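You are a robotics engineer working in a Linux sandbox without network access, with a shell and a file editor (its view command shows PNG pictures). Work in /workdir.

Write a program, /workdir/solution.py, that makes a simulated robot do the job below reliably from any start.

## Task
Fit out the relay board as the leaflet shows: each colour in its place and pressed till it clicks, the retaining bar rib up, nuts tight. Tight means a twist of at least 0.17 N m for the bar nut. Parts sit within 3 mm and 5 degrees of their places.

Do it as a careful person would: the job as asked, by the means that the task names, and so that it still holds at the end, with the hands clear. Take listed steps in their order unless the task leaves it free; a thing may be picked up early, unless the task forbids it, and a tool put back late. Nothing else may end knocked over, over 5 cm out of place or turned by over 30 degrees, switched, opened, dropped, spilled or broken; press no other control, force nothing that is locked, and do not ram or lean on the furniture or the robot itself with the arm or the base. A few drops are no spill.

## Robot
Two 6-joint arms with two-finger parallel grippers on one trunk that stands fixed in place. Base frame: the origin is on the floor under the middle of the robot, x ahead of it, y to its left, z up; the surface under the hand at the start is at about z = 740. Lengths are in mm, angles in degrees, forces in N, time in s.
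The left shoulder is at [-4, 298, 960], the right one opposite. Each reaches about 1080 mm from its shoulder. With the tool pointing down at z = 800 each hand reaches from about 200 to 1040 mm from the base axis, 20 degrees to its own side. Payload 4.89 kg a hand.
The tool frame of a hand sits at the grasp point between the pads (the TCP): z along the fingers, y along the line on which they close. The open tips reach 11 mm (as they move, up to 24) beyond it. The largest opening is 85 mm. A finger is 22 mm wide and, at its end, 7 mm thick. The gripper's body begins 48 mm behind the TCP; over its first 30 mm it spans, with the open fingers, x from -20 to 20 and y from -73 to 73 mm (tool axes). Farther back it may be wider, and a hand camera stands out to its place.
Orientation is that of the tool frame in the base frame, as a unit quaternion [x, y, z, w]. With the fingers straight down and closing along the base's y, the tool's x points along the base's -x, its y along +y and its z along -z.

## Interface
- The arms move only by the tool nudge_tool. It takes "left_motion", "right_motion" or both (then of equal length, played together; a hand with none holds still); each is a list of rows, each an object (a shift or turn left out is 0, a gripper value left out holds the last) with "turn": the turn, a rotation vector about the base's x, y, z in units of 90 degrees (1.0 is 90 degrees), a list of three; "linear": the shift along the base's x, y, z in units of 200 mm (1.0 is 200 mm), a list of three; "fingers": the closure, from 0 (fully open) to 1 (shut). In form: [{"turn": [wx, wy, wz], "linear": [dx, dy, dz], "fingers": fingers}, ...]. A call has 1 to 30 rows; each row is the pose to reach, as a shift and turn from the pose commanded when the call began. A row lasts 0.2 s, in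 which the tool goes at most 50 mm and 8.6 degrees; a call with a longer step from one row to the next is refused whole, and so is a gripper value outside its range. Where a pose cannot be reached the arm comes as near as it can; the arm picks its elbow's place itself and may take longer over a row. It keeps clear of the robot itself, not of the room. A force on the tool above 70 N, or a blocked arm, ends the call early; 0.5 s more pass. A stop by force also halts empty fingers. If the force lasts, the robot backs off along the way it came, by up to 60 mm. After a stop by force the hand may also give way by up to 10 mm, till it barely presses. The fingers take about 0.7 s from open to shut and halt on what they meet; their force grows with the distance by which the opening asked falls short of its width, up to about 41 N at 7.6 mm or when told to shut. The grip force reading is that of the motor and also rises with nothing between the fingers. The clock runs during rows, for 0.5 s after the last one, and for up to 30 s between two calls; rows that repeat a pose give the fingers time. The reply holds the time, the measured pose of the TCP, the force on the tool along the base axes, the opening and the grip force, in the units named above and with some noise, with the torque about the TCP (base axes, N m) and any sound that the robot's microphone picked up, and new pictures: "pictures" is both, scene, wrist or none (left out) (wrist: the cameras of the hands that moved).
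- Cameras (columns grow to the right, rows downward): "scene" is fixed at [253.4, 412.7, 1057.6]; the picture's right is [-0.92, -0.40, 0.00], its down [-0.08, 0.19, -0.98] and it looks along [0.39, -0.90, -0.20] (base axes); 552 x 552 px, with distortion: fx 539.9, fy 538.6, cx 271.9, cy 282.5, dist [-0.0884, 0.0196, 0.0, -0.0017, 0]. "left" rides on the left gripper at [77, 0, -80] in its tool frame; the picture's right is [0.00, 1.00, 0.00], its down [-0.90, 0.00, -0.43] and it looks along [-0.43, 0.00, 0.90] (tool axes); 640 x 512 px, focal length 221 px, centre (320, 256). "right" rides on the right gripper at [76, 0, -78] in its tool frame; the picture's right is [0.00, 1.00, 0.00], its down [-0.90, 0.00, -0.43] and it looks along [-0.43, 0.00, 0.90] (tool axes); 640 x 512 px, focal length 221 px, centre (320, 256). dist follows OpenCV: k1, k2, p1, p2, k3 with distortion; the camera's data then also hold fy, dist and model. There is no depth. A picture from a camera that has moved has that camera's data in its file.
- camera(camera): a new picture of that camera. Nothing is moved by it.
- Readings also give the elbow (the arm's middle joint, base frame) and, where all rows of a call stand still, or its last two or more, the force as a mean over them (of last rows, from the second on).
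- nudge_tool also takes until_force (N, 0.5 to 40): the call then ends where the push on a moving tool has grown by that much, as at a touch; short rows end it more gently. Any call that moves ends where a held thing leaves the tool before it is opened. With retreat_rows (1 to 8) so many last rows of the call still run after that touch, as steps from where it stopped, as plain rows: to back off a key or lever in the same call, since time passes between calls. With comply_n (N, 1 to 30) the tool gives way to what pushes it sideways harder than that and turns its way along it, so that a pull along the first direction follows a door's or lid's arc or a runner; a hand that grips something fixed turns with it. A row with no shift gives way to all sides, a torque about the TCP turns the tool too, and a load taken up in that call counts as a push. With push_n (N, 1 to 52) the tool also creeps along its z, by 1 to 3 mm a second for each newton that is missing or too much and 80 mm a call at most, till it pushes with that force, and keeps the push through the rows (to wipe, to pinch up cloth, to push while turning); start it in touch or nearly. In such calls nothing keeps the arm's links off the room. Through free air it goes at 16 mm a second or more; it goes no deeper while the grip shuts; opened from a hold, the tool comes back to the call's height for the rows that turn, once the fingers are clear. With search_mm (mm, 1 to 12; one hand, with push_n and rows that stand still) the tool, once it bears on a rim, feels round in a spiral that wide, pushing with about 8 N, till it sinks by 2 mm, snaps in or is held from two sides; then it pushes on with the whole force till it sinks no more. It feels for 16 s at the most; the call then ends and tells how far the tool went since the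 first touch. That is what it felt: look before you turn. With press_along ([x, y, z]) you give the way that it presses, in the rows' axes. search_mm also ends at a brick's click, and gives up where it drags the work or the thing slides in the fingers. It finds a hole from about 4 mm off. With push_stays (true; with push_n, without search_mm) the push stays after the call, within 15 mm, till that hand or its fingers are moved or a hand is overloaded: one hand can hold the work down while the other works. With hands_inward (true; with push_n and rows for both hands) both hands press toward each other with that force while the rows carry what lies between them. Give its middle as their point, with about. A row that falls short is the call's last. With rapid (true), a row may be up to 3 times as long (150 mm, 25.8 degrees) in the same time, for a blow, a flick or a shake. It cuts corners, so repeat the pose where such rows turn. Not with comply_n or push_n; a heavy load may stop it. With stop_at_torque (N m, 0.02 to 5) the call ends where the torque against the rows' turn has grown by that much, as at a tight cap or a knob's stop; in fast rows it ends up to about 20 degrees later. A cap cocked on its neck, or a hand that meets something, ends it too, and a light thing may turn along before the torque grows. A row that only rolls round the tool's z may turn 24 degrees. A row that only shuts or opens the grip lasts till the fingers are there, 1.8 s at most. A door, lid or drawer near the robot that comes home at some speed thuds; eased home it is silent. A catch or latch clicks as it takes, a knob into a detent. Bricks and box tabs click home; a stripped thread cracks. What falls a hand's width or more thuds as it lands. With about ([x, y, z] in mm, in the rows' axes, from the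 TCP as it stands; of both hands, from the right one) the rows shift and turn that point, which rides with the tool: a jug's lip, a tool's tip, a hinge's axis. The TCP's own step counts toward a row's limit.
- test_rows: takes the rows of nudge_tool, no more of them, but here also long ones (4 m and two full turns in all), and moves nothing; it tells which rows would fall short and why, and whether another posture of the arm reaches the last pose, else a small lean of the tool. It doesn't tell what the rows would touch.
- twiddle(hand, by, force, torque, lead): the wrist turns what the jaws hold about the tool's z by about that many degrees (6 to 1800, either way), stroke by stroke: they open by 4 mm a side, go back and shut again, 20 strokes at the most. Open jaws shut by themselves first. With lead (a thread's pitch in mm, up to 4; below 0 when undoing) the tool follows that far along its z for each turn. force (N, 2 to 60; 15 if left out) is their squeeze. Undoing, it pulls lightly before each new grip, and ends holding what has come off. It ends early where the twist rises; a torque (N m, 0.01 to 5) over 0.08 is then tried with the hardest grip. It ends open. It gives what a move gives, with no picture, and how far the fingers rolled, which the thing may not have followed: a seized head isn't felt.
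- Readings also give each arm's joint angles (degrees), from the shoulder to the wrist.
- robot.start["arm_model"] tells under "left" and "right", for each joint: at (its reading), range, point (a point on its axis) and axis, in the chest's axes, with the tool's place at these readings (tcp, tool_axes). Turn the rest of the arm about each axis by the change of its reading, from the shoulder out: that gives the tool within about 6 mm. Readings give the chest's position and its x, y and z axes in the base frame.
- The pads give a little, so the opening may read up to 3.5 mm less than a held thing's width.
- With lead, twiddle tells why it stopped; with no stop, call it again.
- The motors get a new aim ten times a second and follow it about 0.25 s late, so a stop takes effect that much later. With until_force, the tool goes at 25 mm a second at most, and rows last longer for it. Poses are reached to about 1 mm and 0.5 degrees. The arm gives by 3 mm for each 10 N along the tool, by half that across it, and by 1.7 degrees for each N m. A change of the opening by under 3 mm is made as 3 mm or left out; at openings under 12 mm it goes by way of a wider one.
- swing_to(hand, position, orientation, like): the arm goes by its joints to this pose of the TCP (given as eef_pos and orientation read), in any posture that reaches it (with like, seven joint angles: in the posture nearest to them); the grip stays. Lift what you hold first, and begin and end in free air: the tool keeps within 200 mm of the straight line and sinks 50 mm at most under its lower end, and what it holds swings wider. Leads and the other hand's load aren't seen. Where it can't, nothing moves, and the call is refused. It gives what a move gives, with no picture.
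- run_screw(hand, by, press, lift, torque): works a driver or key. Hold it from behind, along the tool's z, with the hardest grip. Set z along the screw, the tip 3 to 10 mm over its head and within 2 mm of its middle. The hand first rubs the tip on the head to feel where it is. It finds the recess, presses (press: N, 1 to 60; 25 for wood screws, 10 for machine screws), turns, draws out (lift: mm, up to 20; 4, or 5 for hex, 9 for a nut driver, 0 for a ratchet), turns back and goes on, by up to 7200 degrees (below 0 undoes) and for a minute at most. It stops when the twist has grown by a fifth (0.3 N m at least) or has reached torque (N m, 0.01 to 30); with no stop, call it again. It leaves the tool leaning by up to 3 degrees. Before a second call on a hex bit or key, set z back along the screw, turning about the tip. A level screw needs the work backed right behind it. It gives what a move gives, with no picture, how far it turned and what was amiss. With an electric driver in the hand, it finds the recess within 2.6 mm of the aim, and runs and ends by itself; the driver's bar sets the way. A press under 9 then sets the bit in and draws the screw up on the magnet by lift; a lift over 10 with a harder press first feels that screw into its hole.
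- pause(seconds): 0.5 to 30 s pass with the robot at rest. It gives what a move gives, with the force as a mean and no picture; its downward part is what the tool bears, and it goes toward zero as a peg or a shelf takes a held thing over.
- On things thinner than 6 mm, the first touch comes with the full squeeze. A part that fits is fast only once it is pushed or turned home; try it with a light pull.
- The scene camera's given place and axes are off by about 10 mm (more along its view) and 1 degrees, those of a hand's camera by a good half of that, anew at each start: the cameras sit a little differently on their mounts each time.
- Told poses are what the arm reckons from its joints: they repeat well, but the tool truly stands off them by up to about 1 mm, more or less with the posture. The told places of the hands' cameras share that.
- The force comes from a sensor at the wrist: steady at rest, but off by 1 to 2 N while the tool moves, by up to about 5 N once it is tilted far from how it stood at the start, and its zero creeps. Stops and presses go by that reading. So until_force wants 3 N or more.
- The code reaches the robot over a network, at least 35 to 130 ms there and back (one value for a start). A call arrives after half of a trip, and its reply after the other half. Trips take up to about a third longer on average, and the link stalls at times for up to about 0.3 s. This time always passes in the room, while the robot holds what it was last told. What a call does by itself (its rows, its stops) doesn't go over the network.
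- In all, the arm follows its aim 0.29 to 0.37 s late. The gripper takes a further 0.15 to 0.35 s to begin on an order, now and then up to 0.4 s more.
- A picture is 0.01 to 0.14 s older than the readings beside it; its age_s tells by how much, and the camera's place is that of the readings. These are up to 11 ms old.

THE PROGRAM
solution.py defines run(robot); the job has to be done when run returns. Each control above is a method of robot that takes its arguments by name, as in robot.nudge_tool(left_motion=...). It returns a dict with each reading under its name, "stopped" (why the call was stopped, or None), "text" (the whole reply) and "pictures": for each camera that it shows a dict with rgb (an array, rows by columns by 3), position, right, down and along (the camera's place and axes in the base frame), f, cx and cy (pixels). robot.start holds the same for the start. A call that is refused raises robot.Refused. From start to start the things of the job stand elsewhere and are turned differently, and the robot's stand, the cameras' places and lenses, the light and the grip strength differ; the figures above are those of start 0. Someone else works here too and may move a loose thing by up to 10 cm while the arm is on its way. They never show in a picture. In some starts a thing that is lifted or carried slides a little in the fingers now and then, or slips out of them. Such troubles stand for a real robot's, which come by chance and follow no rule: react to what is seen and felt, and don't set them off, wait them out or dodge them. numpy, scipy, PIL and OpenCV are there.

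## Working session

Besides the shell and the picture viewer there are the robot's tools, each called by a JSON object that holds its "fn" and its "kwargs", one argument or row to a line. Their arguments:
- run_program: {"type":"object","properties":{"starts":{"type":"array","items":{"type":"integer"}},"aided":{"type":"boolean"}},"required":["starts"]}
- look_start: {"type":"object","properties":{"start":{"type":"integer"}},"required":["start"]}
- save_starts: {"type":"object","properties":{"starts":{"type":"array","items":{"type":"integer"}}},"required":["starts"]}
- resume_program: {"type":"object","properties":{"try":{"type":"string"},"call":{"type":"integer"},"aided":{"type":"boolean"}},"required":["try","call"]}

Start 0 reads:
clock: 0.0
left_eef_pos: [560.6, 7.3, 1015.3]
left_orientation: [0.001, 1.0, 0.0, 0.001]
left_contact_force: [0.0, 0.0, 0.0]
left_torque: [0.0, 0.0, 0.0]
left_opening: 85.2
left_gripper_force: 0.1
left_joint angles: [27.6, 21.4, 0.0, 83.1, 104.6, 90.0, 27.5]
left_elbow: [194.0, 342.0, 1356.1]
right_eef_pos: [535.4, -604.5, 1042.2]
right_orientation: [0.0, 1.0, 0.001, 0.0]
right_contact_force: [0.0, 0.0, 0.0]
right_torque: [0.0, 0.0, 0.0]
right_opening: 85.2
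right_gripper_force: 0.1
right_joint angles: [-36.4, 1.8, 0.0, 103.0, 104.8, 90.0, -36.4]
right_elbow: [74.8, -422.0, 1385.0]
chest position: [0.0, 0.0, 960.0]
chest axes: [[1.0, -0.0004, 0.0], [0.0004, 1.0, 0.0], [0.0, 0.0, 1.0]]
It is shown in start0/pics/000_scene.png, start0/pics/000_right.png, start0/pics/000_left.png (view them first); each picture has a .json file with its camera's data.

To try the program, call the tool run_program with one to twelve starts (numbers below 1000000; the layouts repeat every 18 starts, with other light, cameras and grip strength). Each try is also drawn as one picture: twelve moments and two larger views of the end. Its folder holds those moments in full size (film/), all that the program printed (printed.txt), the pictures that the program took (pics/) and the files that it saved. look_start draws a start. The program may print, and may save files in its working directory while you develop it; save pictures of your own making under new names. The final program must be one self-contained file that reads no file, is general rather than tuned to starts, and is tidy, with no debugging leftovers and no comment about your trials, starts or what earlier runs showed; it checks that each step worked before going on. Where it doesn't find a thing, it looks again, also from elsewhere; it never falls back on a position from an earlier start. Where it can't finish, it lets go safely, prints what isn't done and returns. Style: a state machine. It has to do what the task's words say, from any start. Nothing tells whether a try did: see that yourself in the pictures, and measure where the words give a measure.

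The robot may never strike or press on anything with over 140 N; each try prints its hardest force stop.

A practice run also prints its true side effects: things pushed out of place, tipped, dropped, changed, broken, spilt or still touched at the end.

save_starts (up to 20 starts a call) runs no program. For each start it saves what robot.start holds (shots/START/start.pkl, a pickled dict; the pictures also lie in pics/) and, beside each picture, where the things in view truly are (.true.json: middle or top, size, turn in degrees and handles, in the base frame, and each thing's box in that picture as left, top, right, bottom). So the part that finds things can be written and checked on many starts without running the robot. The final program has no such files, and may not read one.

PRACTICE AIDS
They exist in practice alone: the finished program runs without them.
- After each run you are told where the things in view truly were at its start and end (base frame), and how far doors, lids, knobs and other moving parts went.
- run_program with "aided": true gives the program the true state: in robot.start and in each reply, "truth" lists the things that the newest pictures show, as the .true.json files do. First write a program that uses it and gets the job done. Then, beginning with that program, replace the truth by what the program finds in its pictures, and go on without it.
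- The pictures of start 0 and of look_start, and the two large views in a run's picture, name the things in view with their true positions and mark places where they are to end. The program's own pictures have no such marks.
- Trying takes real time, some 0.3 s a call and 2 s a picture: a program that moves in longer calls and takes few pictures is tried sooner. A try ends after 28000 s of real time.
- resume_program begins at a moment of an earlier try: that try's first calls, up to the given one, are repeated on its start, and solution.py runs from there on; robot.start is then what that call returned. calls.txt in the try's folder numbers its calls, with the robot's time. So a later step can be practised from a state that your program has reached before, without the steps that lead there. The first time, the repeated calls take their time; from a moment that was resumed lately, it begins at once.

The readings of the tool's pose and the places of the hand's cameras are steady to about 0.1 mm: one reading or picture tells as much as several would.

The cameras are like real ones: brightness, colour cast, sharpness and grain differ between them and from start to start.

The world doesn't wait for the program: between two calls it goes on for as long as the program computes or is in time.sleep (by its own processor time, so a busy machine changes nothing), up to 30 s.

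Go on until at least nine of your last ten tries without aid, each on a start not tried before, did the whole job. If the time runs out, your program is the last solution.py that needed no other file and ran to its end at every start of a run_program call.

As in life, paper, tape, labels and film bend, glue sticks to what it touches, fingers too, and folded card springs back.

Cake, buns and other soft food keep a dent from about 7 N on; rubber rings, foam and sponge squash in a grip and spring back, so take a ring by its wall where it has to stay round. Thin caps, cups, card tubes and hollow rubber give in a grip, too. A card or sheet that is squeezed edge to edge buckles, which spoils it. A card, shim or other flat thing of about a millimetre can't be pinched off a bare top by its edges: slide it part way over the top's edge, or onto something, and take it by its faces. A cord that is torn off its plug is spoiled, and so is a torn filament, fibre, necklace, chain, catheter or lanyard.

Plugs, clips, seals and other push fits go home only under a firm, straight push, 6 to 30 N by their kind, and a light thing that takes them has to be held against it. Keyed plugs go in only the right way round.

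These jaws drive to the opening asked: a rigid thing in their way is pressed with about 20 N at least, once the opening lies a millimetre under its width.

```bash
cd /workdir; ls -laR . | head -50; cat start0/pics/*.json; nproc; free -g; python3 -c "import cv2, numpy, scipy; print(cv2.__version__, numpy.__version__, scipy.__version__)"
```

```text
.:
total 16
drwxr-xr-x  4 agent agent 4096 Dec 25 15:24 .
drwxr-xr-x 22 root  root  4096 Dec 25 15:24 ..
drwxr-xr-x  2 agent agent 4096 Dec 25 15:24 pics
drwxr-xr-x  3 agent agent 4096 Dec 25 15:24 start0

./pics:
total 8
drwxr-xr-x 2 agent agent 4096 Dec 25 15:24 .
drwxr-xr-x 4 agent agent 4096 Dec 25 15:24 ..

./start0:
total 12
drwxr-xr-x 3 agent agent 4096 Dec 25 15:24 .
drwxr-xr-x 4 agent agent 4096 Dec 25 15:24 ..
drwxr-xr-x 2 agent agent 4096 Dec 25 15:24 pics

./start0/pics:
total 1200
drwxr-xr-x 2 agent agent   4096 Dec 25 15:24 .
drwxr-xr-x 3 agent agent   4096 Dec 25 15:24 ..
-rw-r--r-- 1 agent agent    191 Jan  1  1970 000_left.json
-rw-r--r-- 1 agent agent 438532 Jan  1  1970 000_left.png
-rw-r--r-- 1 agent agent    195 Jan  1  1970 000_right.json
-rw-r--r-- 1 agent agent 353610 Jan  1  1970 000_right.png
-rw-r--r-- 1 agent agent    273 Jan  1  1970 000_scene.json
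-rw-r--r-- 1 agent agent 406797 Jan  1  1970 000_scene.png
{"position": [483.6, 9.1, 1094.5], "right": [0.0011, 1.0, 0.0006], "down": [0.9025, -0.0012, 0.4308], "along": [0.4308, 0.0001, -0.9025], "f": 221.0, "cx": 320.0, "cy": 256.0, "age_s": 0.025}{"position": [459.5, -603.8, 1120.4], "right": [-0.0002, 1.0, 0.0024], "down": [0.9032, -0.0009, 0.4292], "along": [0.4292, 0.0023, -0.9032], "f": 221.0, "cx": 320.0, "cy": 256.0, "age_s": 0.028}{"position": [253.4, 412.7, 1057.6], "right": [-0.9187, -0.3951, 0.0], "down": [-0.0801, 0.1864, -0.9792], "along": [0.3868, -0.8996, -0.2029], "f": 539.9, "cx": 271.9, "cy": 282.5, "fy": 538.6, "dist": [-0.0884, 0.0196, 0.0, -0.0017, 0], "model": "radial", "age_s": 0.071}2
               total        used        free      shared  buff/cache   available
Mem:               3           0           3           0           0           3
Swap:              0           0           0
4.12.0 2.3.5 1.16.1
```

View /workdir/start0/pics/000_scene.png

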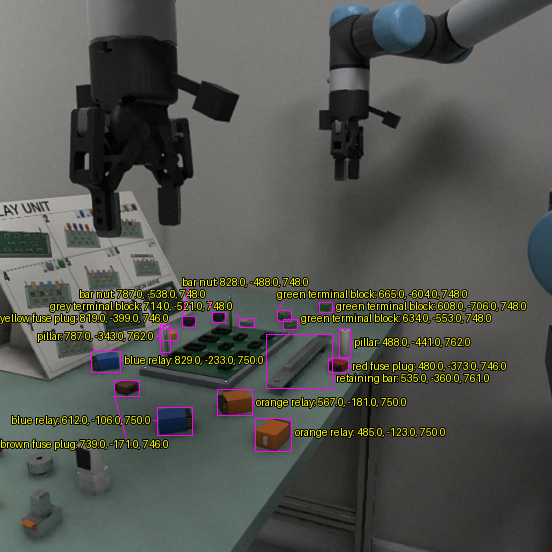

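View /workdir/start0/pics/000_right.png

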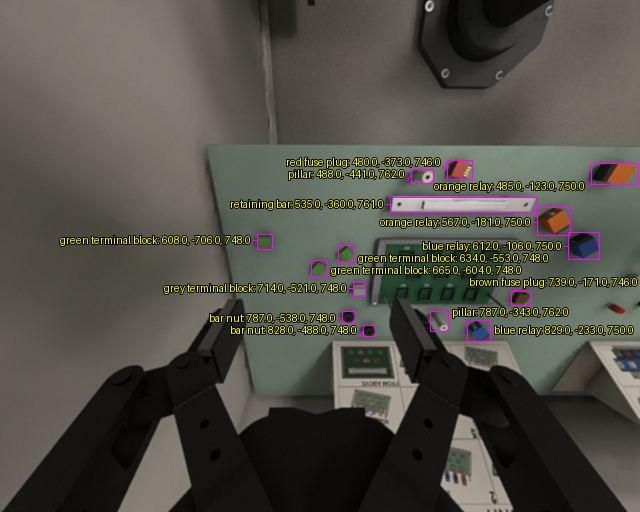

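View /workdir/start0/pics/000_left.png

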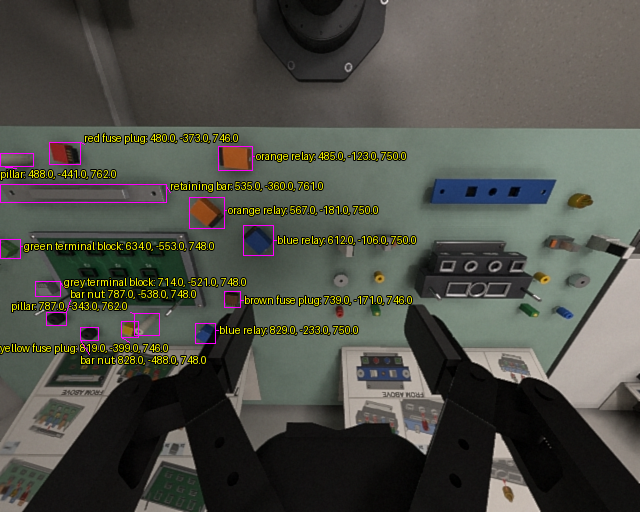

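{"fn": "save_starts", "kwargs": {
  "starts": [0,1,2,3,4,5,6,7,8,9,10,11,12,13,14,15,16,17]
}}

```text
shots/0: start.pkl, pics/000_scene.true.json, pics/000_right.true.json, pics/000_left.true.json
shots/1: start.pkl, pics/000_scene.true.json, pics/000_right.true.json, pics/000_left.true.json
shots/2: start.pkl, pics/000_scene.true.json, pics/000_right.true.json, pics/000_left.true.json
shots/3: start.pkl, pics/000_scene.true.json, pics/000_right.true.json, pics/000_left.true.json
shots/4: start.pkl, pics/000_scene.true.json, pics/000_right.true.json, pics/000_left.true.json
shots/5: start.pkl, pics/000_scene.true.json, pics/000_right.true.json, pics/000_left.true.json
shots/6: start.pkl, pics/000_scene.true.json, pics/000_right.true.json, pics/000_left.true.json
shots/7: start.pkl, pics/000_scene.true.json, pics/000_right.true.json, pics/000_left.true.json
shots/8: start.pkl, pics/000_scene.true.json, pics/000_right.true.json, pics/000_left.true.json
shots/9: start.pkl, pics/000_scene.true.json, pics/000_right.true.json, pics/000_left.true.json
shots/10: start.pkl, pics/000_scene.true.json, pics/000_right.true.json, pics/000_left.true.json
shots/11: start.pkl, pics/000_scene.true.json, pics/000_right.true.json, pics/000_left.true.json
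shots/12: start.pkl, pics/000_scene.true.json, pics/000_right.true.json, pics/000_left.true.json
shots/13: start.pkl, pics/000_scene.true.json, pics/000_right.true.json, pics/000_left.true.json
shots/14: start.pkl, pics/000_scene.true.json, pics/000_right.true.json, pics/000_left.true.json
shots/15: start.pkl, pics/000_scene.true.json, pics/000_right.true.json, pics/000_left.true.json
shots/16: start.pkl, pics/000_scene.true.json, pics/000_right.true.json, pics/000_left.true.json
shots/17: start.pkl, pics/000_scene.true.json, pics/000_right.true.json, pics/000_left.true.json
```

```bash
cd /workdir; ls shots/0 shots/0/pics; cat shots/0/pics/000_right.true.json; echo; python3 -c "
import pickle
d=pickle.load(open('shots/0/start.pkl','rb'))
for k,v in d.items():
    if k=='pictures':
        for c,p in v.items(): print(c,{a:(b.shape if hasattr(b,'shape') and b.size>10 else b) for a,b in p.items()})
    else: print(k,':',v)
"
```

```text
shots/0:
pics
start.pkl

shots/0/pics:
000_left.json
000_left.png
000_left.true.json
000_right.json
000_right.png
000_right.true.json
000_scene.json
000_scene.png
000_scene.true.json
{"time_s": 0.0, "things": [{"name": "retaining bar", "centre": [535.0, -360.0, 761.0], "size": [240.0, 24.0, 14.0], "yaw": -90.0, "tilt": 0, "foot_top_z": [754.0, 768.0], "box": [390, 197, 536, 212]}, {"name": "pillar", "centre": [488.0, -441.0, 762.0], "size": [16.0, 16.0, 45.0], "yaw": -31.0, "tilt": 0, "foot_top_z": [740.0, 785.0], "box": [411, 169, 433, 183]}, {"name": "pillar", "centre": [787.0, -343.0, 762.0], "size": [16.0, 16.0, 45.0], "yaw": -14.0, "tilt": 0, "foot_top_z": [740.0, 785.0], "box": [430, 311, 448, 331]}, {"name": "orange relay", "centre": [567.0, -181.0, 750.0], "size": [21.0, 28.0, 41.0], "yaw": 43.0, "tilt": 90, "foot_top_z": [740.0,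 761.0], "box": [537, 207, 570, 235]}, {"name": "blue relay", "centre": [612.0, -106.0, 750.0], "size": [21.0, 28.0, 41.0], "yaw": -140.0, "tilt": 90, "foot_top_z": [740.0, 761.0], "box": [568, 232, 599, 259]}, {"name": "blue relay", "centre": [829.0, -233.0, 750.0], "size": [21.0, 28.0, 41.0], "yaw": 47.0, "tilt": 90, "foot_top_z": [740.0, 761.0], "box": [467, 320, 490, 341]}, {"name": "orange relay", "centre": [485.0, -123.0, 750.0], "size": [21.0, 28.0, 41.0], "yaw": -95.0, "tilt": 90, "foot_top_z": [740.0, 761.0], "box": [591, 163, 638, 184]}, {"name": "red fuse plug", "centre": [480.0, -373.0, 746.0], "size": [25.0, 13.0, 27.0], "yaw": -13.0, "tilt": 90, "foot_top_z": [740.0, 753.0], "box": [447, 160, 472, 179]}, {"name": "yellow fuse plug", "centre": [819.0, -399.0, 746.0], "size": [25.0, 13.0, 27.0], "yaw": -30.0, "tilt": 90, "foot_top_z": [740.0, 753.0]}, {"name": "brown fuse plug", "centre": [739.0, -171.0, 746.0], "size": [25.0, 13.0, 27.0], "yaw": -100.0, "tilt": 90, "foot_top_z": [740.0, 753.0], "box": [511, 291, 530, 305]}, {"name": "green terminal block", "centre": [608.0, -706.0, 748.0], "size": [23.0, 16.0, 24.0], "yaw": -91.0, "tilt": 90, "foot_top_z": [740.0, 756.0], "box": [257, 234, 272, 249]}, {"name": "green terminal block", "centre": [634.0, -553.0, 748.0], "size": [23.0, 16.0, 24.0], "yaw": -139.0, "tilt": 90, "foot_top_z": [740.0, 756.0], "box": [338, 245, 354, 262]}, {"name": "grey terminal block", "centre": [714.0, -521.0, 748.0], "size": [23.0, 16.0, 24.0], "yaw": 95.0, "tilt": 90, "foot_top_z": [740.0, 756.0], "box": [353, 282, 365, 296]}, {"name": "green terminal block", "centre": [665.0, -604.0, 748.0], "size": [23.0, 16.0, 24.0], "yaw": 54.0, "tilt": 90, "foot_top_z": [740.0, 756.0], "box": [311, 260, 327, 277]}, {"name": "bar nut", "centre":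 [787.0, -538.0, 748.0], "size": [25.0, 25.0, 16.0], "yaw": -151.0, "tilt": 0, "foot_top_z": [740.0, 756.0], "box": [342, 311, 355, 323]}, {"name": "bar nut", "centre": [828.0, -488.0, 748.0], "size": [25.0, 25.0, 16.0], "yaw": -149.0, "tilt": 0, "foot_top_z": [740.0, 756.0], "box": [363, 325, 375, 336]}]}
stopped : None
text : clock: 0.0
left_eef_pos: [560.6, 7.3, 1015.3]
left_orientation: [0.001, 1.0, 0.0, 0.001]
left_contact_force: [0.0, 0.0, 0.0]
left_torque: [0.0, 0.0, 0.0]
left_opening: 85.2
left_gripper_force: 0.1
left_joint angles: [27.6, 21.4, 0.0, 83.1, 104.6, 90.0, 27.5]
left_elbow: [194.0, 342.0, 1356.1]
right_eef_pos: [535.4, -604.5, 1042.2]
right_orientation: [0.0, 1.0, 0.001, 0.0]
right_contact_force: [0.0, 0.0, 0.0]
right_torque: [0.0, 0.0, 0.0]
right_opening: 85.2
right_gripper_force: 0.1
right_joint angles: [-36.4, 1.8, 0.0, 103.0, 104.8, 90.0, -36.4]
right_elbow: [74.8, -422.0, 1385.0]
chest position: [0.0, 0.0, 960.0]
chest axes: [[1.0, -0.0004, 0.0], [0.0004, 1.0, 0.0], [0.0, 0.0, 1.0]]
clock : 0.0
left_eef_pos : [560.6, 7.3, 1015.3]
left_orientation : [0.001, 1.0, 0.0, 0.001]
left_contact_force : [0.0, 0.0, 0.0]
left_torque : [0.0, 0.0, 0.0]
left_opening : 85.2
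left_gripper_force : 0.1
left_joint angles : [27.6, 21.4, 0.0, 83.1, 104.6, 90.0, 27.5]
left_elbow : [194.0, 342.0, 1356.1]
right_eef_pos : [535.4, -604.5, 1042.2]
right_orientation : [0.0, 1.0, 0.001, 0.0]
right_contact_force : [0.0, 0.0, 0.0]
right_torque : [0.0, 0.0, 0.0]
right_opening : 85.2
right_gripper_force : 0.1
right_joint angles : [-36.4, 1.8, 0.0, 103.0, 104.8, 90.0, -36.4]
right_elbow : [74.8, -422.0, 1385.0]
chest position : [0.0, 0.0, 960.0]
chest axes : [[1.0, -0.0004, 0.0], [0.0004, 1.0, 0.0], [0.0, 0.0, 1.0]]
scene {'position': array([ 253.4,  412.7, 1057.6]), 'right': array([-0.9187, -0.3951,  0.    ]), 'down': array([-0.0801,  0.1864, -0.9792]), 'along': array([ 0.3868, -0.8996, -0.2029]), 'f': 539.9, 'cx': 271.9, 'cy': 282.5, 'fy': 538.6, 'dist': array([-0.0884,  0.0196,  0.    , -0.0017,  0.    ]), 'model': 'radial', 'age_s': 0.071, 'rgb': (552, 552, 3)}
right {'position': array([ 459.5, -603.8, 1120.4]), 'right': array([-2.0e-04,  1.0e+00,  2.4e-03]), 'down': array([ 9.032e-01, -9.000e-04,  4.292e-01]), 'along': array([ 0.4292,  0.0023, -0.9032]), 'f': 221.0, 'cx': 320.0, 'cy': 256.0, 'age_s': 0.028, 'rgb': (512, 640, 3)}
left {'position': array([ 483.6,    9.1, 1094.5]), 'right': array([1.1e-03, 1.0e+00, 6.0e-04]), 'down': array([ 0.9025, -0.0012,  0.4308]), 'along': array([ 4.308e-01,  1.000e-04, -9.025e-01]), 'f': 221.0, 'cx': 320.0, 'cy': 256.0, 'age_s': 0.025, 'rgb': (512, 640, 3)}
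arm_model : {'left': {'at': [27.55, 21.4, 0.0, 83.15, 104.6, 90.02, 27.5], 'range': [[-170.0, 170.0], [-95.0, 112.0], [0.0, 0.0], [2.0, 164.0], [-66.0, 273.0], [-170.0, 170.0], [-175.0, 175.0]], 'point': [[60.0, 420.0, 0.0], [-3.8, 297.6, 0.0], [-3.8, 297.6, 0.0], [194.3, 342.1, 395.7], [530.7, 166.6, 297.2], [471.9, 54.0, 297.2], [560.7, 7.7, 197.3]], 'axis': [[0.0, 0.0, -1.0], [0.4626, 0.8866, 0.0], [0.0, 0.0, 0.0], [0.4626, 0.8866, 0.0], [-0.4626, -0.8866, 0.0], [0.8866, -0.4626, 0.0008], [-0.0009, 0.0, 1.0]], 'slides': [False, False, False, False, False, False, False], 'tcp': [560.8, 7.7, 55.3], 'tool_axes': [[-1.0, 0.0009, -0.0009], [0.0009, 1.0, 0.0], [0.0009, 0.0, -1.0]]}, 'right': {'at': [-36.43, 1.83, 0.0, 103.02, 104.76, 89.95, -36.43], 'range': [[-170.0, 170.0], [-95.0, 112.0], [0.0, 0.0], [2.0, 164.0], [-66.0, 273.0], [-170.0, 170.0], [-175.0, 175.0]], 'point': [[60.0, -420.0, 0.0], [141.9, -309.0, 0.0], [141.9, -309.0, 0.0], [75.1, -422.4, 424.8], [379.9, -647.4, 324.3], [455.3, -545.2, 324.3], [535.7, -604.4, 224.2]], 'axis': [[0.0, 0.0, 1.0], [0.5938, 0.8046, 0.0], [0.0, 0.0, 0.0], [0.5938, 0.8046, 0.0], [-0.5938, -0.8046, 0.0], [-0.8046, 0.5938, 0.0015], [-0.0007, 0.0015, -1.0]], 'slides': [False, False, False, False, False, False, False], 'tcp': [535.6, -604.2, 82.1], 'tool_axes': [[-1.0, 0.0, 0.0007], [0.0, 1.0, 0.0015], [-0.0007, 0.0015, -1.0]]}}
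```

{"fn": "look_start", "kwargs": {
  "start": 1
}}

```text
clock: 0.0
left_eef_pos: [381.0, -73.0, 1109.5]
left_orientation: [0.001, 1.0, 0.0, 0.0]
left_contact_force: [0.0, 0.0, 0.0]
left_torque: [0.0, 0.0, 0.0]
left_opening: 85.1
left_gripper_force: 0.1
left_joint angles: [43.8, 11.0, 0.0, 82.7, 93.8, 90.0, 43.7]
left_elbow: [114.0, 358.9, 1377.0]
right_eef_pos: [406.2, -496.1, 1065.8]
right_orientation: [0.0, 1.0, -0.001, 0.001]
right_contact_force: [0.0, 0.0, 0.0]
right_torque: [0.0, 0.0, 0.0]
right_opening: 85.1
right_gripper_force: 0.0
right_joint angles: [-34.5, -22.3, 0.0, 119.0, 96.8, 90.1, -34.6]
right_elbow: [-69.2, -322.8, 1353.2]
chest position: [0.0, 0.0, 960.1]
chest axes: [[1.0, -0.0004, 0.0], [0.0004, 1.0, 0.0], [0.0, 0.0, 1.0]]
pictures: runs/002_start1/pics/000_scene.png, runs/002_start1/pics/000_right.png, runs/002_start1/pics/000_left.png
```

View /workdir/runs/002_start1/pics/000_right.png

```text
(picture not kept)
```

```bash
cd /workdir; python3 -c "
import pickle,json,glob
for s in range(18):
    d=pickle.load(open(f'shots/{s}/start.pkl','rb'))
    print(s,'L',d['left_eef_pos'],'R',d['right_eef_pos'], d['pictures']['right']['f'],d['pictures']['left']['f'], 'dist' in d['pictures']['right'])
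    T={}
    for c in ['scene','left','right']:
        for t in json.load(open(f'shots/{s}/pics/000_{c}.true.json'))['things']:
            T[(t['name'],tuple(t['centre']))]=t
    print('   ', '; '.join(f\"{k[0]} {int(k[1][0])},{int(k[1][1])},{int(k[1][2])} y{int(t['yaw'])} t{t['tilt']}\" for k,t in sorted(T.items())))
"
python3 -c "
from PIL import Image
import numpy as np
ims=[Image.open(f'/workdir/shots/{s}/pics/000_right.png').crop((0,60,640,460)) for s in range(1,10)]
W=Image.new('RGB',(640*3,400*3))
for i,im in enumerate(ims): W.paste(im,((i%3)*640,(i//3)*400))
W.save('/tmp/m.png')
"
```

```text
0 L [560.6, 7.3, 1015.3] R [535.4, -604.5, 1042.2] 221.0 221.0 False
    bar nut 787,-538,748 y-151 t0; bar nut 828,-488,748 y-149 t0; blue relay 612,-106,750 y-140 t90; blue relay 829,-233,750 y47 t90; brown fuse plug 739,-171,746 y-100 t90; green terminal block 608,-706,748 y-91 t90; green terminal block 634,-553,748 y-139 t90; green terminal block 665,-604,748 y54 t90; grey terminal block 714,-521,748 y95 t90; orange relay 485,-123,750 y-95 t90; orange relay 567,-181,750 y43 t90; pillar 488,-441,762 y-31 t0; pillar 787,-343,762 y-14 t0; red fuse plug 480,-373,746 y-13 t90; retaining bar 535,-360,761 y-90 t0; yellow fuse plug 819,-399,746 y-30 t90
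1 L [381.0, -73.0, 1109.5] R [406.2, -496.1, 1065.8] 221.0 221.0 False
    bar nut 720,-729,748 y164 t0; bar nut 737,-656,748 y-83 t0; blue relay 618,-174,750 y80 t90; blue relay 729,-325,750 y108 t90; brown fuse plug 720,-150,746 y-10 t90; green terminal block 428,-470,748 y98 t90; green terminal block 441,-569,748 y39 t90; green terminal block 539,-688,748 y-90 t90; grey terminal block 665,-651,748 y135 t90; orange relay 539,-97,750 y-11 t90; orange relay 739,-264,750 y-3 t90; pillar 462,-662,762 y-103 t0; pillar 498,-713,762 y-132 t0; red fuse plug 754,-463,746 y61 t90; retaining bar 577,-501,758 y132 t7; yellow fuse plug 441,-142,746 y-107 t90
2 L [506.4, 405.1, 1043.4] R [474.3, 4.8, 1116.4] 221.0 221.0 False
    bar nut 739,94,748 y51 t0; bar nut 996,109,748 y64 t0; blue relay 540,332,750 y-160 t90; blue relay 848,421,750 y84 t90; brown fuse plug 637,615,746 y-177 t90; green terminal block 664,416,748 y-2 t90; green terminal block 781,51,748 y86 t90; green terminal block 1054,227,748 y-60 t90; grey terminal block 880,148,748 y95 t90; orange relay 641,168,750 y84 t90; orange relay 921,355,750 y135 t90; pillar 1019,272,762 y-21 t0; pillar 1029,190,762 y47 t0; red fuse plug 691,480,746 y122 t90; retaining bar 704,194,761 y-45 t0; yellow fuse plug 623,373,746 y-3 t90
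3 L [470.8, -55.5, 1118.2] R [475.6, -432.8, 1026.6] 221.0 221.0 False
    bar nut 705,-583,748 y-79 t0; bar nut 783,-422,748 y171 t0; blue relay 715,-144,750 y-106 t90; blue relay 742,-332,750 y-159 t90; brown fuse plug 776,-267,746 y2 t90; green terminal block 634,-600,748 y0 t90; green terminal block 635,-494,748 y156 t90; green terminal block 727,-434,748 y-141 t90; grey terminal block 650,-553,748 y-13 t90; orange relay 569,-104,750 y39 t90; orange relay 614,22,750 y165 t90; pillar 504,-575,762 y132 t0; pillar 534,-227,762 y150 t0; red fuse plug 642,-42,746 y-125 t90; retaining bar 448,-393,747 y83 t0; yellow fuse plug 529,-395,746 y172 t90
4 L [465.7, -85.6, 1033.5] R [446.1, -521.5, 1074.5] 221.0 221.0 False
    bar nut 574,-536,748 y-94 t0; bar nut 620,-625,748 y35 t0; blue relay 747,-108,750 y19 t90; blue relay 761,-174,750 y-92 t90; brown fuse plug 512,-144,746 y-131 t90; green terminal block 414,-281,748 y18 t90; green terminal block 572,-640,748 y-109 t90; green terminal block 696,-563,748 y-120 t90; grey terminal block 775,-338,748 y70 t90; orange relay 490,-84,750 y43 t90; orange relay 527,-395,750 y-168 t90; pillar 431,-321,762 y-95 t0; pillar 528,-494,762 y-88 t0; red fuse plug 428,-510,746 y106 t90; retaining bar 485,-310,761 y-90 t0; yellow fuse plug 502,9,746 y-14 t90
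5 L [560.2, -16.2, 1042.0] R [565.3, -455.1, 1078.2] 221.0 221.0 False
    bar nut 674,-445,748 y70 t0; bar nut 703,-589,748 y-80 t0; blue relay 629,-203,750 y118 t90; blue relay 1030,-28,750 y-104 t90; brown fuse plug 830,-159,746 y-19 t90; green terminal block 750,-597,748 y91 t90; green terminal block 778,-665,748 y61 t90; green terminal block 921,-380,748 y-2 t90; grey terminal block 929,-574,748 y-21 t90; orange relay 733,-133,750 y46 t90; orange relay 785,-32,750 y40 t90; pillar 690,-501,762 y-36 t0; pillar 882,-521,762 y-169 t0; red fuse plug 874,-97,746 y-107 t90; retaining bar 700,-293,756 y100 t5; yellow fuse plug 654,-78,746 y-90 t90
6 L [473.8, -21.3, 1112.0] R [483.9, -484.9, 1073.3] 221.0 221.0 False
    bar nut 583,-387,748 y-107 t0; bar nut 821,-186,748 y-164 t0; blue relay 551,-66,750 y28 t90; blue relay 786,-368,750 y-27 t90; brown fuse plug 562,-136,746 y-54 t90; green terminal block 580,-490,748 y138 t90; green terminal block 647,-612,748 y170 t90; green terminal block 790,-431,748 y-45 t90; grey terminal block 719,-579,748 y-84 t90; orange relay 504,-155,750 y-81 t90; orange relay 745,-143,750 y-164 t90; pillar 727,-538,762 y154 t0; pillar 818,-235,762 y48 t0; red fuse plug 659,-137,746 y28 t90; retaining bar 513,-391,753 y-92 t44; yellow fuse plug 742,-38,746 y129 t90
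7 L [473.6, -25.1, 1118.3] R [402.9, -601.1, 1055.3] 221.0 221.0 False
    bar nut 756,-682,748 y-140 t0; bar nut 821,-575,748 y-87 t0; blue relay 681,-19,750 y164 t90; blue relay 857,-162,750 y-65 t90; brown fuse plug 840,-241,746 y134 t90; green terminal block 724,-470,748 y-110 t90; green terminal block 826,-439,748 y104 t90; green terminal block 919,-593,748 y-48 t90; grey terminal block 555,-478,748 y172 t90; orange relay 616,-156,750 y5 t90; orange relay 844,-379,750 y-96 t90; pillar 656,-487,762 y-71 t0; pillar 782,-490,762 y82 t0; red fuse plug 568,-95,746 y43 t90; retaining bar 554,-319,755 y75 t4; yellow fuse plug 805,-62,746 y47 t90
8 L [557.5, -58.1, 1046.2] R [478.4, -477.9, 1104.1] 221.0 221.0 False
    bar nut 465,-248,748 y78 t0; bar nut 769,-248,748 y-50 t0; blue relay 460,0,750 y-73 t90; blue relay 655,-102,750 y-9 t90; brown fuse plug 443,-454,746 y156 t90; green terminal block 520,-422,748 y9 t90; green terminal block 529,-521,748 y-152 t90; green terminal block 539,-377,748 y177 t90; grey terminal block 665,-464,748 y135 t90; orange relay 431,-198,750 y-174 t90; orange relay 733,-325,750 y38 t90; pillar 450,-593,762 y36 t0; pillar 649,-555,762 y-30 t0; red fuse plug 530,-267,746 y-145 t90; retaining bar 532,-88,747 y84 t0; yellow fuse plug 663,-158,746 y176 t90
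9 L [559.8, 28.6, 1015.3] R [452.5, -530.7, 1070.4] 221.0 221.0 False
    bar nut 747,-513,748 y160 t0; bar nut 757,-558,748 y93 t0; blue relay 670,-9,750 y28 t90; blue relay 703,-81,750 y158 t90; brown fuse plug 509,-7,746 y72 t90; green terminal block 474,-546,748 y-55 t90; green terminal block 547,-687,748 y70 t90; green terminal block 638,-538,748 y-96 t90; grey terminal block 484,-116,748 y-36 t90; orange relay 528,-297,750 y-115 t90; orange relay 855,-17,750 y4 t90; pillar 763,-285,762 y17 t0; pillar 791,-600,762 y-160 t0; red fuse plug 575,-70,746 y-128 t90; retaining bar 599,-453,753 y-2 t39; yellow fuse plug 576,12,746 y115 t90
10 L [559.6, -26.9, 1059.6] R [566.3, -513.4, 1041.2] 221.0 221.0 False
    bar nut 605,-526,748 y-119 t0; bar nut 894,-623,748 y-121 t0; blue relay 662,-175,750 y36 t90; blue relay 776,-129,750 y-30 t90; brown fuse plug 622,-115,746 y-56 t90; green terminal block 539,-575,748 y104 t90; green terminal block 613,-594,748 y-87 t90; green terminal block 840,-575,748 y69 t90; grey terminal block 529,-397,748 y-76 t90; orange relay 833,-67,750 y-75 t90; orange relay 905,-15,750 y-17 t90; pillar 621,-249,762 y-108 t0; pillar 757,-571,762 y-134 t0; red fuse plug 852,-476,746 y-175 t90; retaining bar 585,-360,761 y-90 t0; yellow fuse plug 550,-187,746 y177 t90
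11 L [560.3, 15.6, 1051.9] R [457.2, -478.0, 1050.3] 221.0 221.0 False
    bar nut 517,-489,748 y-83 t0; bar nut 642,-563,748 y61 t0; blue relay 546,-43,750 y16 t90; blue relay 707,-65,750 y144 t90; brown fuse plug 469,-23,746 y-5 t90; green terminal block 579,-621,748 y56 t90; green terminal block 582,-459,748 y20 t90; green terminal block 710,-528,748 y-177 t90; grey terminal block 455,-423,748 y-133 t90; orange relay 649,-155,750 y-58 t90; orange relay 822,-12,750 y11 t90; pillar 511,-590,762 y-66 t0; pillar 721,-386,762 y141 t0; red fuse plug 775,-388,746 y-111 t90; retaining bar 497,-244,759 y39 t17; yellow fuse plug 444,-95,746 y43 t90
12 L [560.4, -5.7, 1056.9] R [579.7, -547.6, 1106.5] 221.0 221.0 False
    bar nut 554,-157,748 y-78 t0; bar nut 655,-498,748 y-123 t0; blue relay 438,-87,750 y86 t90; blue relay 519,-74,750 y91 t90; brown fuse plug 512,7,746 y-165 t90; green terminal block 502,-588,748 y178 t90; green terminal block 564,-490,748 y-123 t90; green terminal block 805,-465,748 y-80 t90; grey terminal block 433,-227,748 y-88 t90; orange relay 703,-83,750 y168 t90; orange relay 732,-311,750 y-61 t90; pillar 618,-607,762 y156 t0; pillar 732,-368,762 y68 t0; red fuse plug 612,-98,746 y78 t90; retaining bar 485,-310,761 y-90 t0; yellow fuse plug 434,-274,746 y-158 t90
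13 L [472.8, 36.3, 1099.5] R [576.7, -431.1, 1057.7] 221.0 221.0 False
    bar nut 590,-532,748 y-23 t0; bar nut 635,-396,748 y-17 t0; blue relay 611,-127,750 y119 t90; blue relay 611,-49,750 y64 t90; brown fuse plug 722,-19,746 y65 t90; green terminal block 624,-481,748 y23 t90; green terminal block 637,-202,748 y78 t90; green terminal block 646,-543,748 y62 t90; grey terminal block 873,-237,748 y11 t90; orange relay 525,-155,750 y-152 t90; orange relay 771,-143,750 y163 t90; pillar 525,-371,762 y88 t0; pillar 701,-560,762 y-176 t0; red fuse plug 570,-477,746 y158 t90; retaining bar 585,-310,761 y-90 t0; yellow fuse plug 790,-80,746 y13 t90
14 L [560.3, 8.0, 1092.0] R [554.1, -524.6, 1064.1] 221.0 221.0 False
    bar nut 615,-533,748 y-63 t0; bar nut 750,-417,748 y-103 t0; blue relay 451,-100,750 y122 t90; blue relay 476,-25,750 y-160 t90; brown fuse plug 703,-165,746 y172 t90; green terminal block 478,-575,748 y70 t90; green terminal block 681,-644,748 y-137 t90; green terminal block 682,-698,748 y-58 t90; grey terminal block 488,-479,748 y94 t90; orange relay 572,-102,750 y-10 t90; orange relay 641,-195,750 y-64 t90; pillar 425,-710,762 y78 t0; pillar 731,-488,762 y-73 t0; red fuse plug 589,-17,746 y-89 t90; retaining bar 447,-317,747 y-91 t0; yellow fuse plug 552,-207,746 y-62 t90
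15 L [558.2, -51.7, 1083.6] R [436.1, -466.8, 1063.1] 221.0 221.0 False
    bar nut 498,-325,748 y-160 t0; bar nut 731,-494,748 y-92 t0; blue relay 594,-119,750 y-131 t90; blue relay 711,-124,750 y-132 t90; brown fuse plug 462,-124,746 y129 t90; green terminal block 436,-661,748 y-56 t90; green terminal block 528,-581,748 y-175 t90; green terminal block 743,-344,748 y53 t90; grey terminal block 499,-495,748 y75 t90; orange relay 521,-240,750 y-59 t90; orange relay 680,-201,750 y77 t90; pillar 571,-700,762 y45 t0; pillar 658,-529,762 y8 t0; red fuse plug 463,-219,746 y3 t90; retaining bar 604,-390,761 y90 t0; yellow fuse plug 533,-98,746 y101 t90
16 L [602.8, -40.4, 1012.7] R [354.0, -493.6, 1056.1] 221.0 221.0 False
    bar nut 468,-497,748 y110 t0; bar nut 634,-519,748 y70 t0; blue relay 591,-42,750 y-108 t90; blue relay 728,-118,750 y133 t90; brown fuse plug 509,-75,746 y144 t90; green terminal block 534,-516,748 y-2 t90; green terminal block 588,-660,748 y160 t90; green terminal block 763,-376,748 y-52 t90; grey terminal block 532,-632,748 y27 t90; orange relay 755,-5,750 y108 t90; orange relay 769,-430,750 y8 t90; pillar 542,-434,762 y94 t0; pillar 719,-376,762 y143 t0; red fuse plug 530,-362,746 y-39 t90; retaining bar 565,-204,761 y40 t0; yellow fuse plug 684,-11,746 y60 t90
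17 L [560.3, -10.7, 1041.2] R [485.0, -412.7, 1052.4] 221.0 221.0 False
    bar nut 600,-584,748 y34 t0; bar nut 782,-218,748 y-117 t0; blue relay 714,-92,750 y-15 t90; blue relay 736,-152,750 y27 t90; brown fuse plug 651,40,746 y32 t90; green terminal block 583,-367,748 y42 t90; green terminal block 759,-552,748 y158 t90; green terminal block 773,-496,748 y-113 t90; grey terminal block 589,-267,748 y-179 t90; orange relay 607,-100,750 y75 t90; orange relay 811,-399,750 y-166 t90; pillar 592,-204,762 y-54 t0; pillar 622,-509,762 y8 t0; red fuse plug 666,-148,746 y45 t90; retaining bar 512,-363,749 y83 t5; yellow fuse plug 569,-33,746 y132 t90
```

View /tmp/m.png

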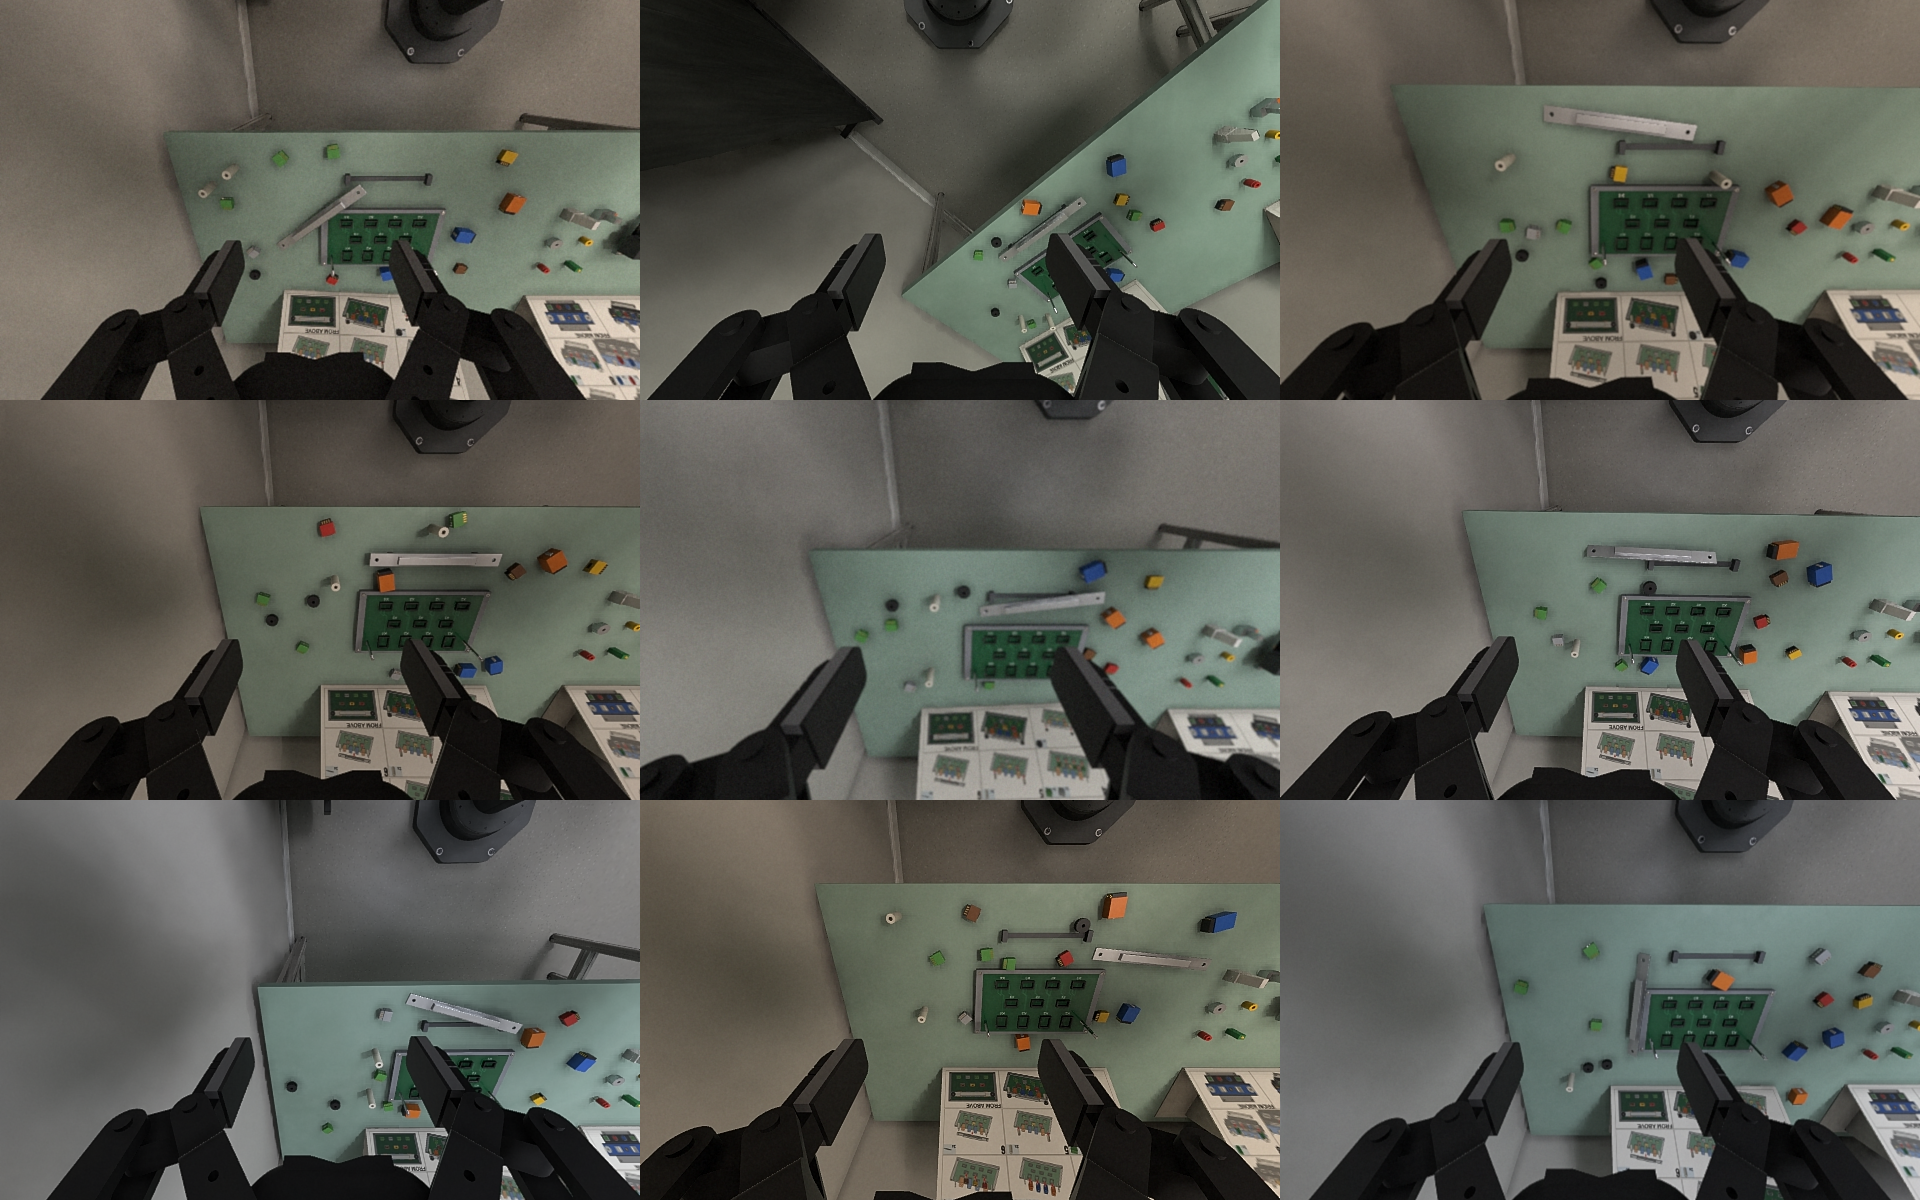

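```bash
mkdir -p /workdir/dev; cd /workdir; cat > dev/base.py <<'EOF'
import numpy as np, cv2, math, pickle
from scipy.spatial.transform import Rotation as Rot

DOWN = np.array([[-1., 0, 0], [0, 1, 0], [0, 0, -1]])
def rz(d): return Rot.from_euler('z', d, degrees=True).as_matrix()
def ry(d): return Rot.from_euler('y', d, degrees=True).as_matrix()
def rx(d): return Rot.from_euler('x', d, degrees=True).as_matrix()

class Arm:
    def __init__(s, robot, hand):
        s.r = robot; s.h = hand; s.last = robot.start
        s.p = np.array(robot.start[hand + '_eef_pos'], float)
        s.R = Rot.from_quat(robot.start[hand + '_orientation']).as_matrix()
    def meas(s):
        return np.array(s.last[s.h + '_eef_pos'], float), Rot.from_quat(s.last[s.h + '_orientation']).as_matrix()
    def sync(s):
        s.p, s.R = s.meas()
    def go(s, p=None, R=None, fingers=None, step=40., astep=8., hold=0, **kw):
        p = s.p if p is None else np.array(p, float); R = s.R if R is None else R
        while True:
            d = p - s.p; w = Rot.from_matrix(R @ s.R.T).as_rotvec(degrees=True)
            n = max(1, int(math.ceil(max(np.linalg.norm(d) / step, np.linalg.norm(w) / astep))))
            m = min(n, 30 - hold)
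            rows = []
            for i in range(1, m + 1):
                row = dict(linear=list(d * i / n / 200), turn=list(w * i / n / 90))
                if fingers is not None: row['fingers'] = fingers
                rows.append(row)
            rows += [rows[-1]] * hold
            s.last = s.r.nudge_tool(**{s.h + '_motion': rows}, **kw)
            s.p = s.p + d * m / n; s.R = Rot.from_rotvec(w * m / n, degrees=True).as_matrix() @ s.R
            if s.last['stopped']:
                print('STOP', s.last['stopped']); s.sync(); return s.last
            if m == n: return s.last
    def pic(s):
        return s.r.camera(camera=s.h)['pictures'][s.h]
EOF
cat dev/base.py > solution.py; cat >> solution.py <<'EOF'

def run(robot):
    a = Arm(robot, 'right')
    out = []
    def shot():
        p = a.pic(); p = dict(p); p['tcp'] = a.meas(); out.append(p); print(a.last['text'])
    a.go([640, -360, 950], DOWN); shot()
    a.go([680, -360, 860], DOWN); shot()
    a.go([750, -360, 960], ry(-40) @ DOWN); shot()
    a.go([830, -360, 940], ry(-35) @ DOWN); shot()
    a.go([860, -440, 940], ry(-35) @ DOWN); shot()
    a.go([860, -280, 940], ry(-35) @ DOWN); shot()
    a.go([560, -160, 900], DOWN); shot()
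    a.go([560, -160, 810], DOWN); shot()
    pickle.dump(out, open('shots.pkl', 'wb'))
EOF
```

```text
(no output)
```

{"fn": "run_program", "kwargs": {
  "starts": [0]
}}

```text
start 0: the program ran to its end; ended at 17 s after 16 calls; force stops 0; side effects: none; picture: runs/003_start0/film.png
truly, at the start (base frame, mm): retaining bar middle [535.0, -360.0, 761.0], turned -90.0 degrees; pillar middle [488.0, -441.0, 762.0], turned -31.0 degrees; pillar middle [787.0, -343.0, 762.0], turned -14.0 degrees; orange relay middle [567.0, -181.0, 750.0], turned 43.0 degrees; blue relay middle [612.0, -106.0, 750.0], turned -140.0 degrees; blue relay middle [829.0, -233.0, 750.0], turned 47.0 degrees; orange relay middle [485.0, -123.0, 750.0], turned -95.0 degrees; red fuse plug middle [480.0, -373.0, 746.0], turned -13.0 degrees; yellow fuse plug middle [819.0, -399.0, 746.0], turned -30.0 degrees; brown fuse plug middle [739.0, -171.0, 746.0], turned -100.0 degrees; green terminal block middle [608.0, -706.0, 748.0], turned -91.0 degrees; green terminal block middle [634.0, -553.0, 748.0], turned -139.0 degrees; grey terminal block middle [714.0, -521.0, 748.0], turned 95.0 degrees; green terminal block middle [665.0, -604.0, 748.0], turned 54.0 degrees; bar nut middle [787.0, -538.0, 748.0], turned -151.0 degrees; bar nut middle [828.0, -488.0, 748.0], turned -149.0 degrees
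truly, at the end (base frame, mm): retaining bar middle [535.0, -360.0, 761.0], turned -90.0 degrees; pillar middle [488.0, -441.0, 762.0], turned -31.0 degrees; pillar middle [787.0, -343.0, 762.0], turned -14.0 degrees; orange relay middle [567.0, -181.0, 750.0], turned 43.0 degrees; blue relay middle [612.0, -106.0, 750.0], turned -140.0 degrees; blue relay middle [829.0, -233.0, 750.0], turned 47.0 degrees; orange relay middle [485.0, -123.0, 750.0], turned -95.0 degrees; red fuse plug middle [480.0, -373.0, 746.0], turned -13.0 degrees; yellow fuse plug middle [819.0, -399.0, 746.0], turned -30.0 degrees; brown fuse plug middle [739.0, -171.0, 746.0], turned -100.0 degrees; green terminal block middle [608.0, -706.0, 748.0], turned -91.0 degrees; green terminal block middle [634.0, -553.0, 748.0], turned -139.0 degrees; grey terminal block middle [714.0, -521.0, 748.0], turned 95.0 degrees; green terminal block middle [665.0, -604.0, 748.0], turned 54.0 degrees; bar nut middle [787.0, -538.0, 748.0], turned -151.0 degrees; bar nut middle [828.0, -488.0, 748.0], turned -149.0 degrees
, -10.9]
right_elbow: [300.0, -469.0, 1308.0]
right joints allow a turn about the tool's z of: [180.0, -160.0]
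chest position: [0.0, 0.0, 960.0]
chest axes: [[1.0, 0.0, 0.0], [0.0, 1.0, 0.0], [0.0, 0.0, 1.0]]
clock: 12.2
left_eef_pos: [560.5, 7.4, 1015.4]
left_orientation: [0.001, 1.0, 0.0, 0.0]
left_contact_force: [0.0, -0.2, -0.2]
left_torque: [0.03, 0.0, -0.01]
left_opening: 85.2
left_gripper_force: 0.0
left_joint angles: [27.6, 21.4, 0.0, 83.1, 104.6, 90.0, 27.5]
left_elbow: [194.0, 342.0, 1356.1]
right_eef_pos: [860.1, -280.9, 940.2]
right_orientation: [0.0, 0.954, -0.001, 0.299]
right_contact_force: [0.7, 1.5, -0.4]
right_torque: [-0.09, 0.11, -0.14]
right_opening: 85.2
right_gripper_force: 0.0
right_joint angles: [0.5, 36.9, 0.0, 86.9, 158.7, 90.4, 0.4]
right_elbow: [314.9, -410.9, 1300.1]
right joints allow a turn about the tool's z of: [170.0, -170.0]
chest position: [0.0, 0.0, 960.0]
chest axes: [[1.0, 0.0, 0.0], [0.0, 1.0, 0.0], [0.0, 0.0, 1.0]]
clock: 15.5
left_eef_pos: [560.5, 7.3, 1015.5]
left_orientation: [0.001, 1.0, 0.0, 0.001]
left_contact_force: [0.2, 0.4, -0.2]
left_torque: [-0.07, 0.03, -0.02]
left_opening: 85.2
left_gripper_force: 0.0
left_joint angles: [27.6, 21.4, 0.0, 83.1, 104.6, 90.0, 27.5]
left_elbow: [194.0, 342.0, 1356.1]
right_eef_pos: [560.5, -159.3, 899.8]
right_orientation: [0.001, 1.0, -0.001, -0.001]
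right_contact_force: [0.2, -0.3, 0.6]
right_torque: [0.06, 0.06, 0.01]
right_opening: 85.2
right_gripper_force: 0.0
right_joint angles: [13.8, 17.3, 0.0, 107.5, 124.7, 90.1, 13.9]
right_elbow: [181.0, -383.0, 1365.9]
right joints allow a turn about the tool's z of: [160.0, -180.0]
chest position: [0.0, 0.0, 960.0]
chest axes: [[1.0, 0.0, 0.0], [0.0, 1.0, 0.0], [0.0, 0.0, 1.0]]
clock: 16.9
left_eef_pos: [560.4, 7.4, 1015.5]
left_orientation: [0.001, 1.0, 0.0, 0.001]
left_contact_force: [0.1, 0.0, 0.0]
left_torque: [0.0, 0.01, -0.03]
left_opening: 85.2
left_gripper_force: 0.1
left_joint angles: [27.6, 21.4, 0.0, 83.1, 104.6, 90.0, 27.5]
left_elbow: [194.0, 342.0, 1356.1]
right_eef_pos: [560.7, -159.4, 809.9]
right_orientation: [0.001, 1.0, -0.001, -0.001]
right_contact_force: [0.6, 0.3, 0.7]
right_torque: [-0.02, 0.1, 0.0]
right_opening: 85.2
right_gripper_force: 0.0
right_joint angles: [13.8, 25.9, 0.0, 111.9, 137.7, 90.0, 13.8]
right_elbow: [238.9, -369.1, 1342.1]
right joints allow a turn about the tool's z of: [160.0, -180.0]
chest position: [0.0, 0.0, 960.0]
chest axes: [[1.0, 0.0, 0.0], [0.0, 1.0, 0.0], [0.0, 0.0, 1.0]]
```

```bash
cd /workdir; ls -R runs/003_start0; cat runs/003_start0/calls.txt; cat > dev/mont.py <<'EOF'
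import sys
from PIL import Image
def mont(files,out,cols=2,scale=1.0,crop=None,rot=0):
    ims=[Image.open(f).convert('RGB') for f in files]
    if crop: ims=[i.crop(crop) for i in ims]
    if rot: ims=[i.rotate(rot) for i in ims]
    ims=[i.resize((int(i.width*scale),int(i.height*scale)),Image.LANCZOS) for i in ims]
    w=max(i.width for i in ims);h=max(i.height for i in ims)
    W=Image.new('RGB',(w*cols,h*((len(ims)+cols-1)//cols)))
    for k,i in enumerate(ims): W.paste(i,((k%cols)*w,(k//cols)*h))
    W.save(out)
if __name__=='__main__':
    import argparse
    p=argparse.ArgumentParser();p.add_argument('files',nargs='+');p.add_argument('-c',type=int,default=2);p.add_argument('-s',type=float,default=1);p.add_argument('-r',type=int,default=0);p.add_argument('--crop');p.add_argument('-o',default='/tmp/m.png')
    a=p.parse_args()
    mont(a.files,a.o,a.c,a.s,tuple(map(int,a.crop.split(','))) if a.crop else None,a.r)
EOF
python3 dev/mont.py $(ls runs/003_start0/pics/*right.png | tail -8) -c 3 -r 180
```

```text
runs/003_start0:
calls.txt
film
film.png
pics
printed.txt
shots.pkl
solution.py

runs/003_start0/film:
00_0s.png
01_0s.png
02_5s.png
03_5s.png
04_5s.png
05_5s.png
06_12s.png
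07_12s.png
08_12s.png
09_12s.png
10_17s.png
11_17s.png

runs/003_start0/pics:
000_left.json
000_left.png
000_right.json
000_right.png
000_scene.json
000_scene.png
002_right.json
002_right.png
004_right.json
004_right.png
007_right.json
007_right.png
009_right.json
009_right.png
011_right.json
011_right.png
014_right.json
014_right.png
016_right.json
016_right.png
018_right.json
018_right.png
1 2.4 s nudge_tool
2 2.5 s camera
3 3.8 s nudge_tool
4 3.8 s camera
5 5.5 s nudge_tool
6 5.5 s camera
7 7.6 s nudge_tool
8 7.7 s camera
9 9.8 s nudge_tool
10 9.8 s camera
11 12.2 s nudge_tool
12 12.2 s camera
13 15.5 s nudge_tool
14 15.6 s camera
15 16.9 s nudge_tool
16 16.9 s camera
```

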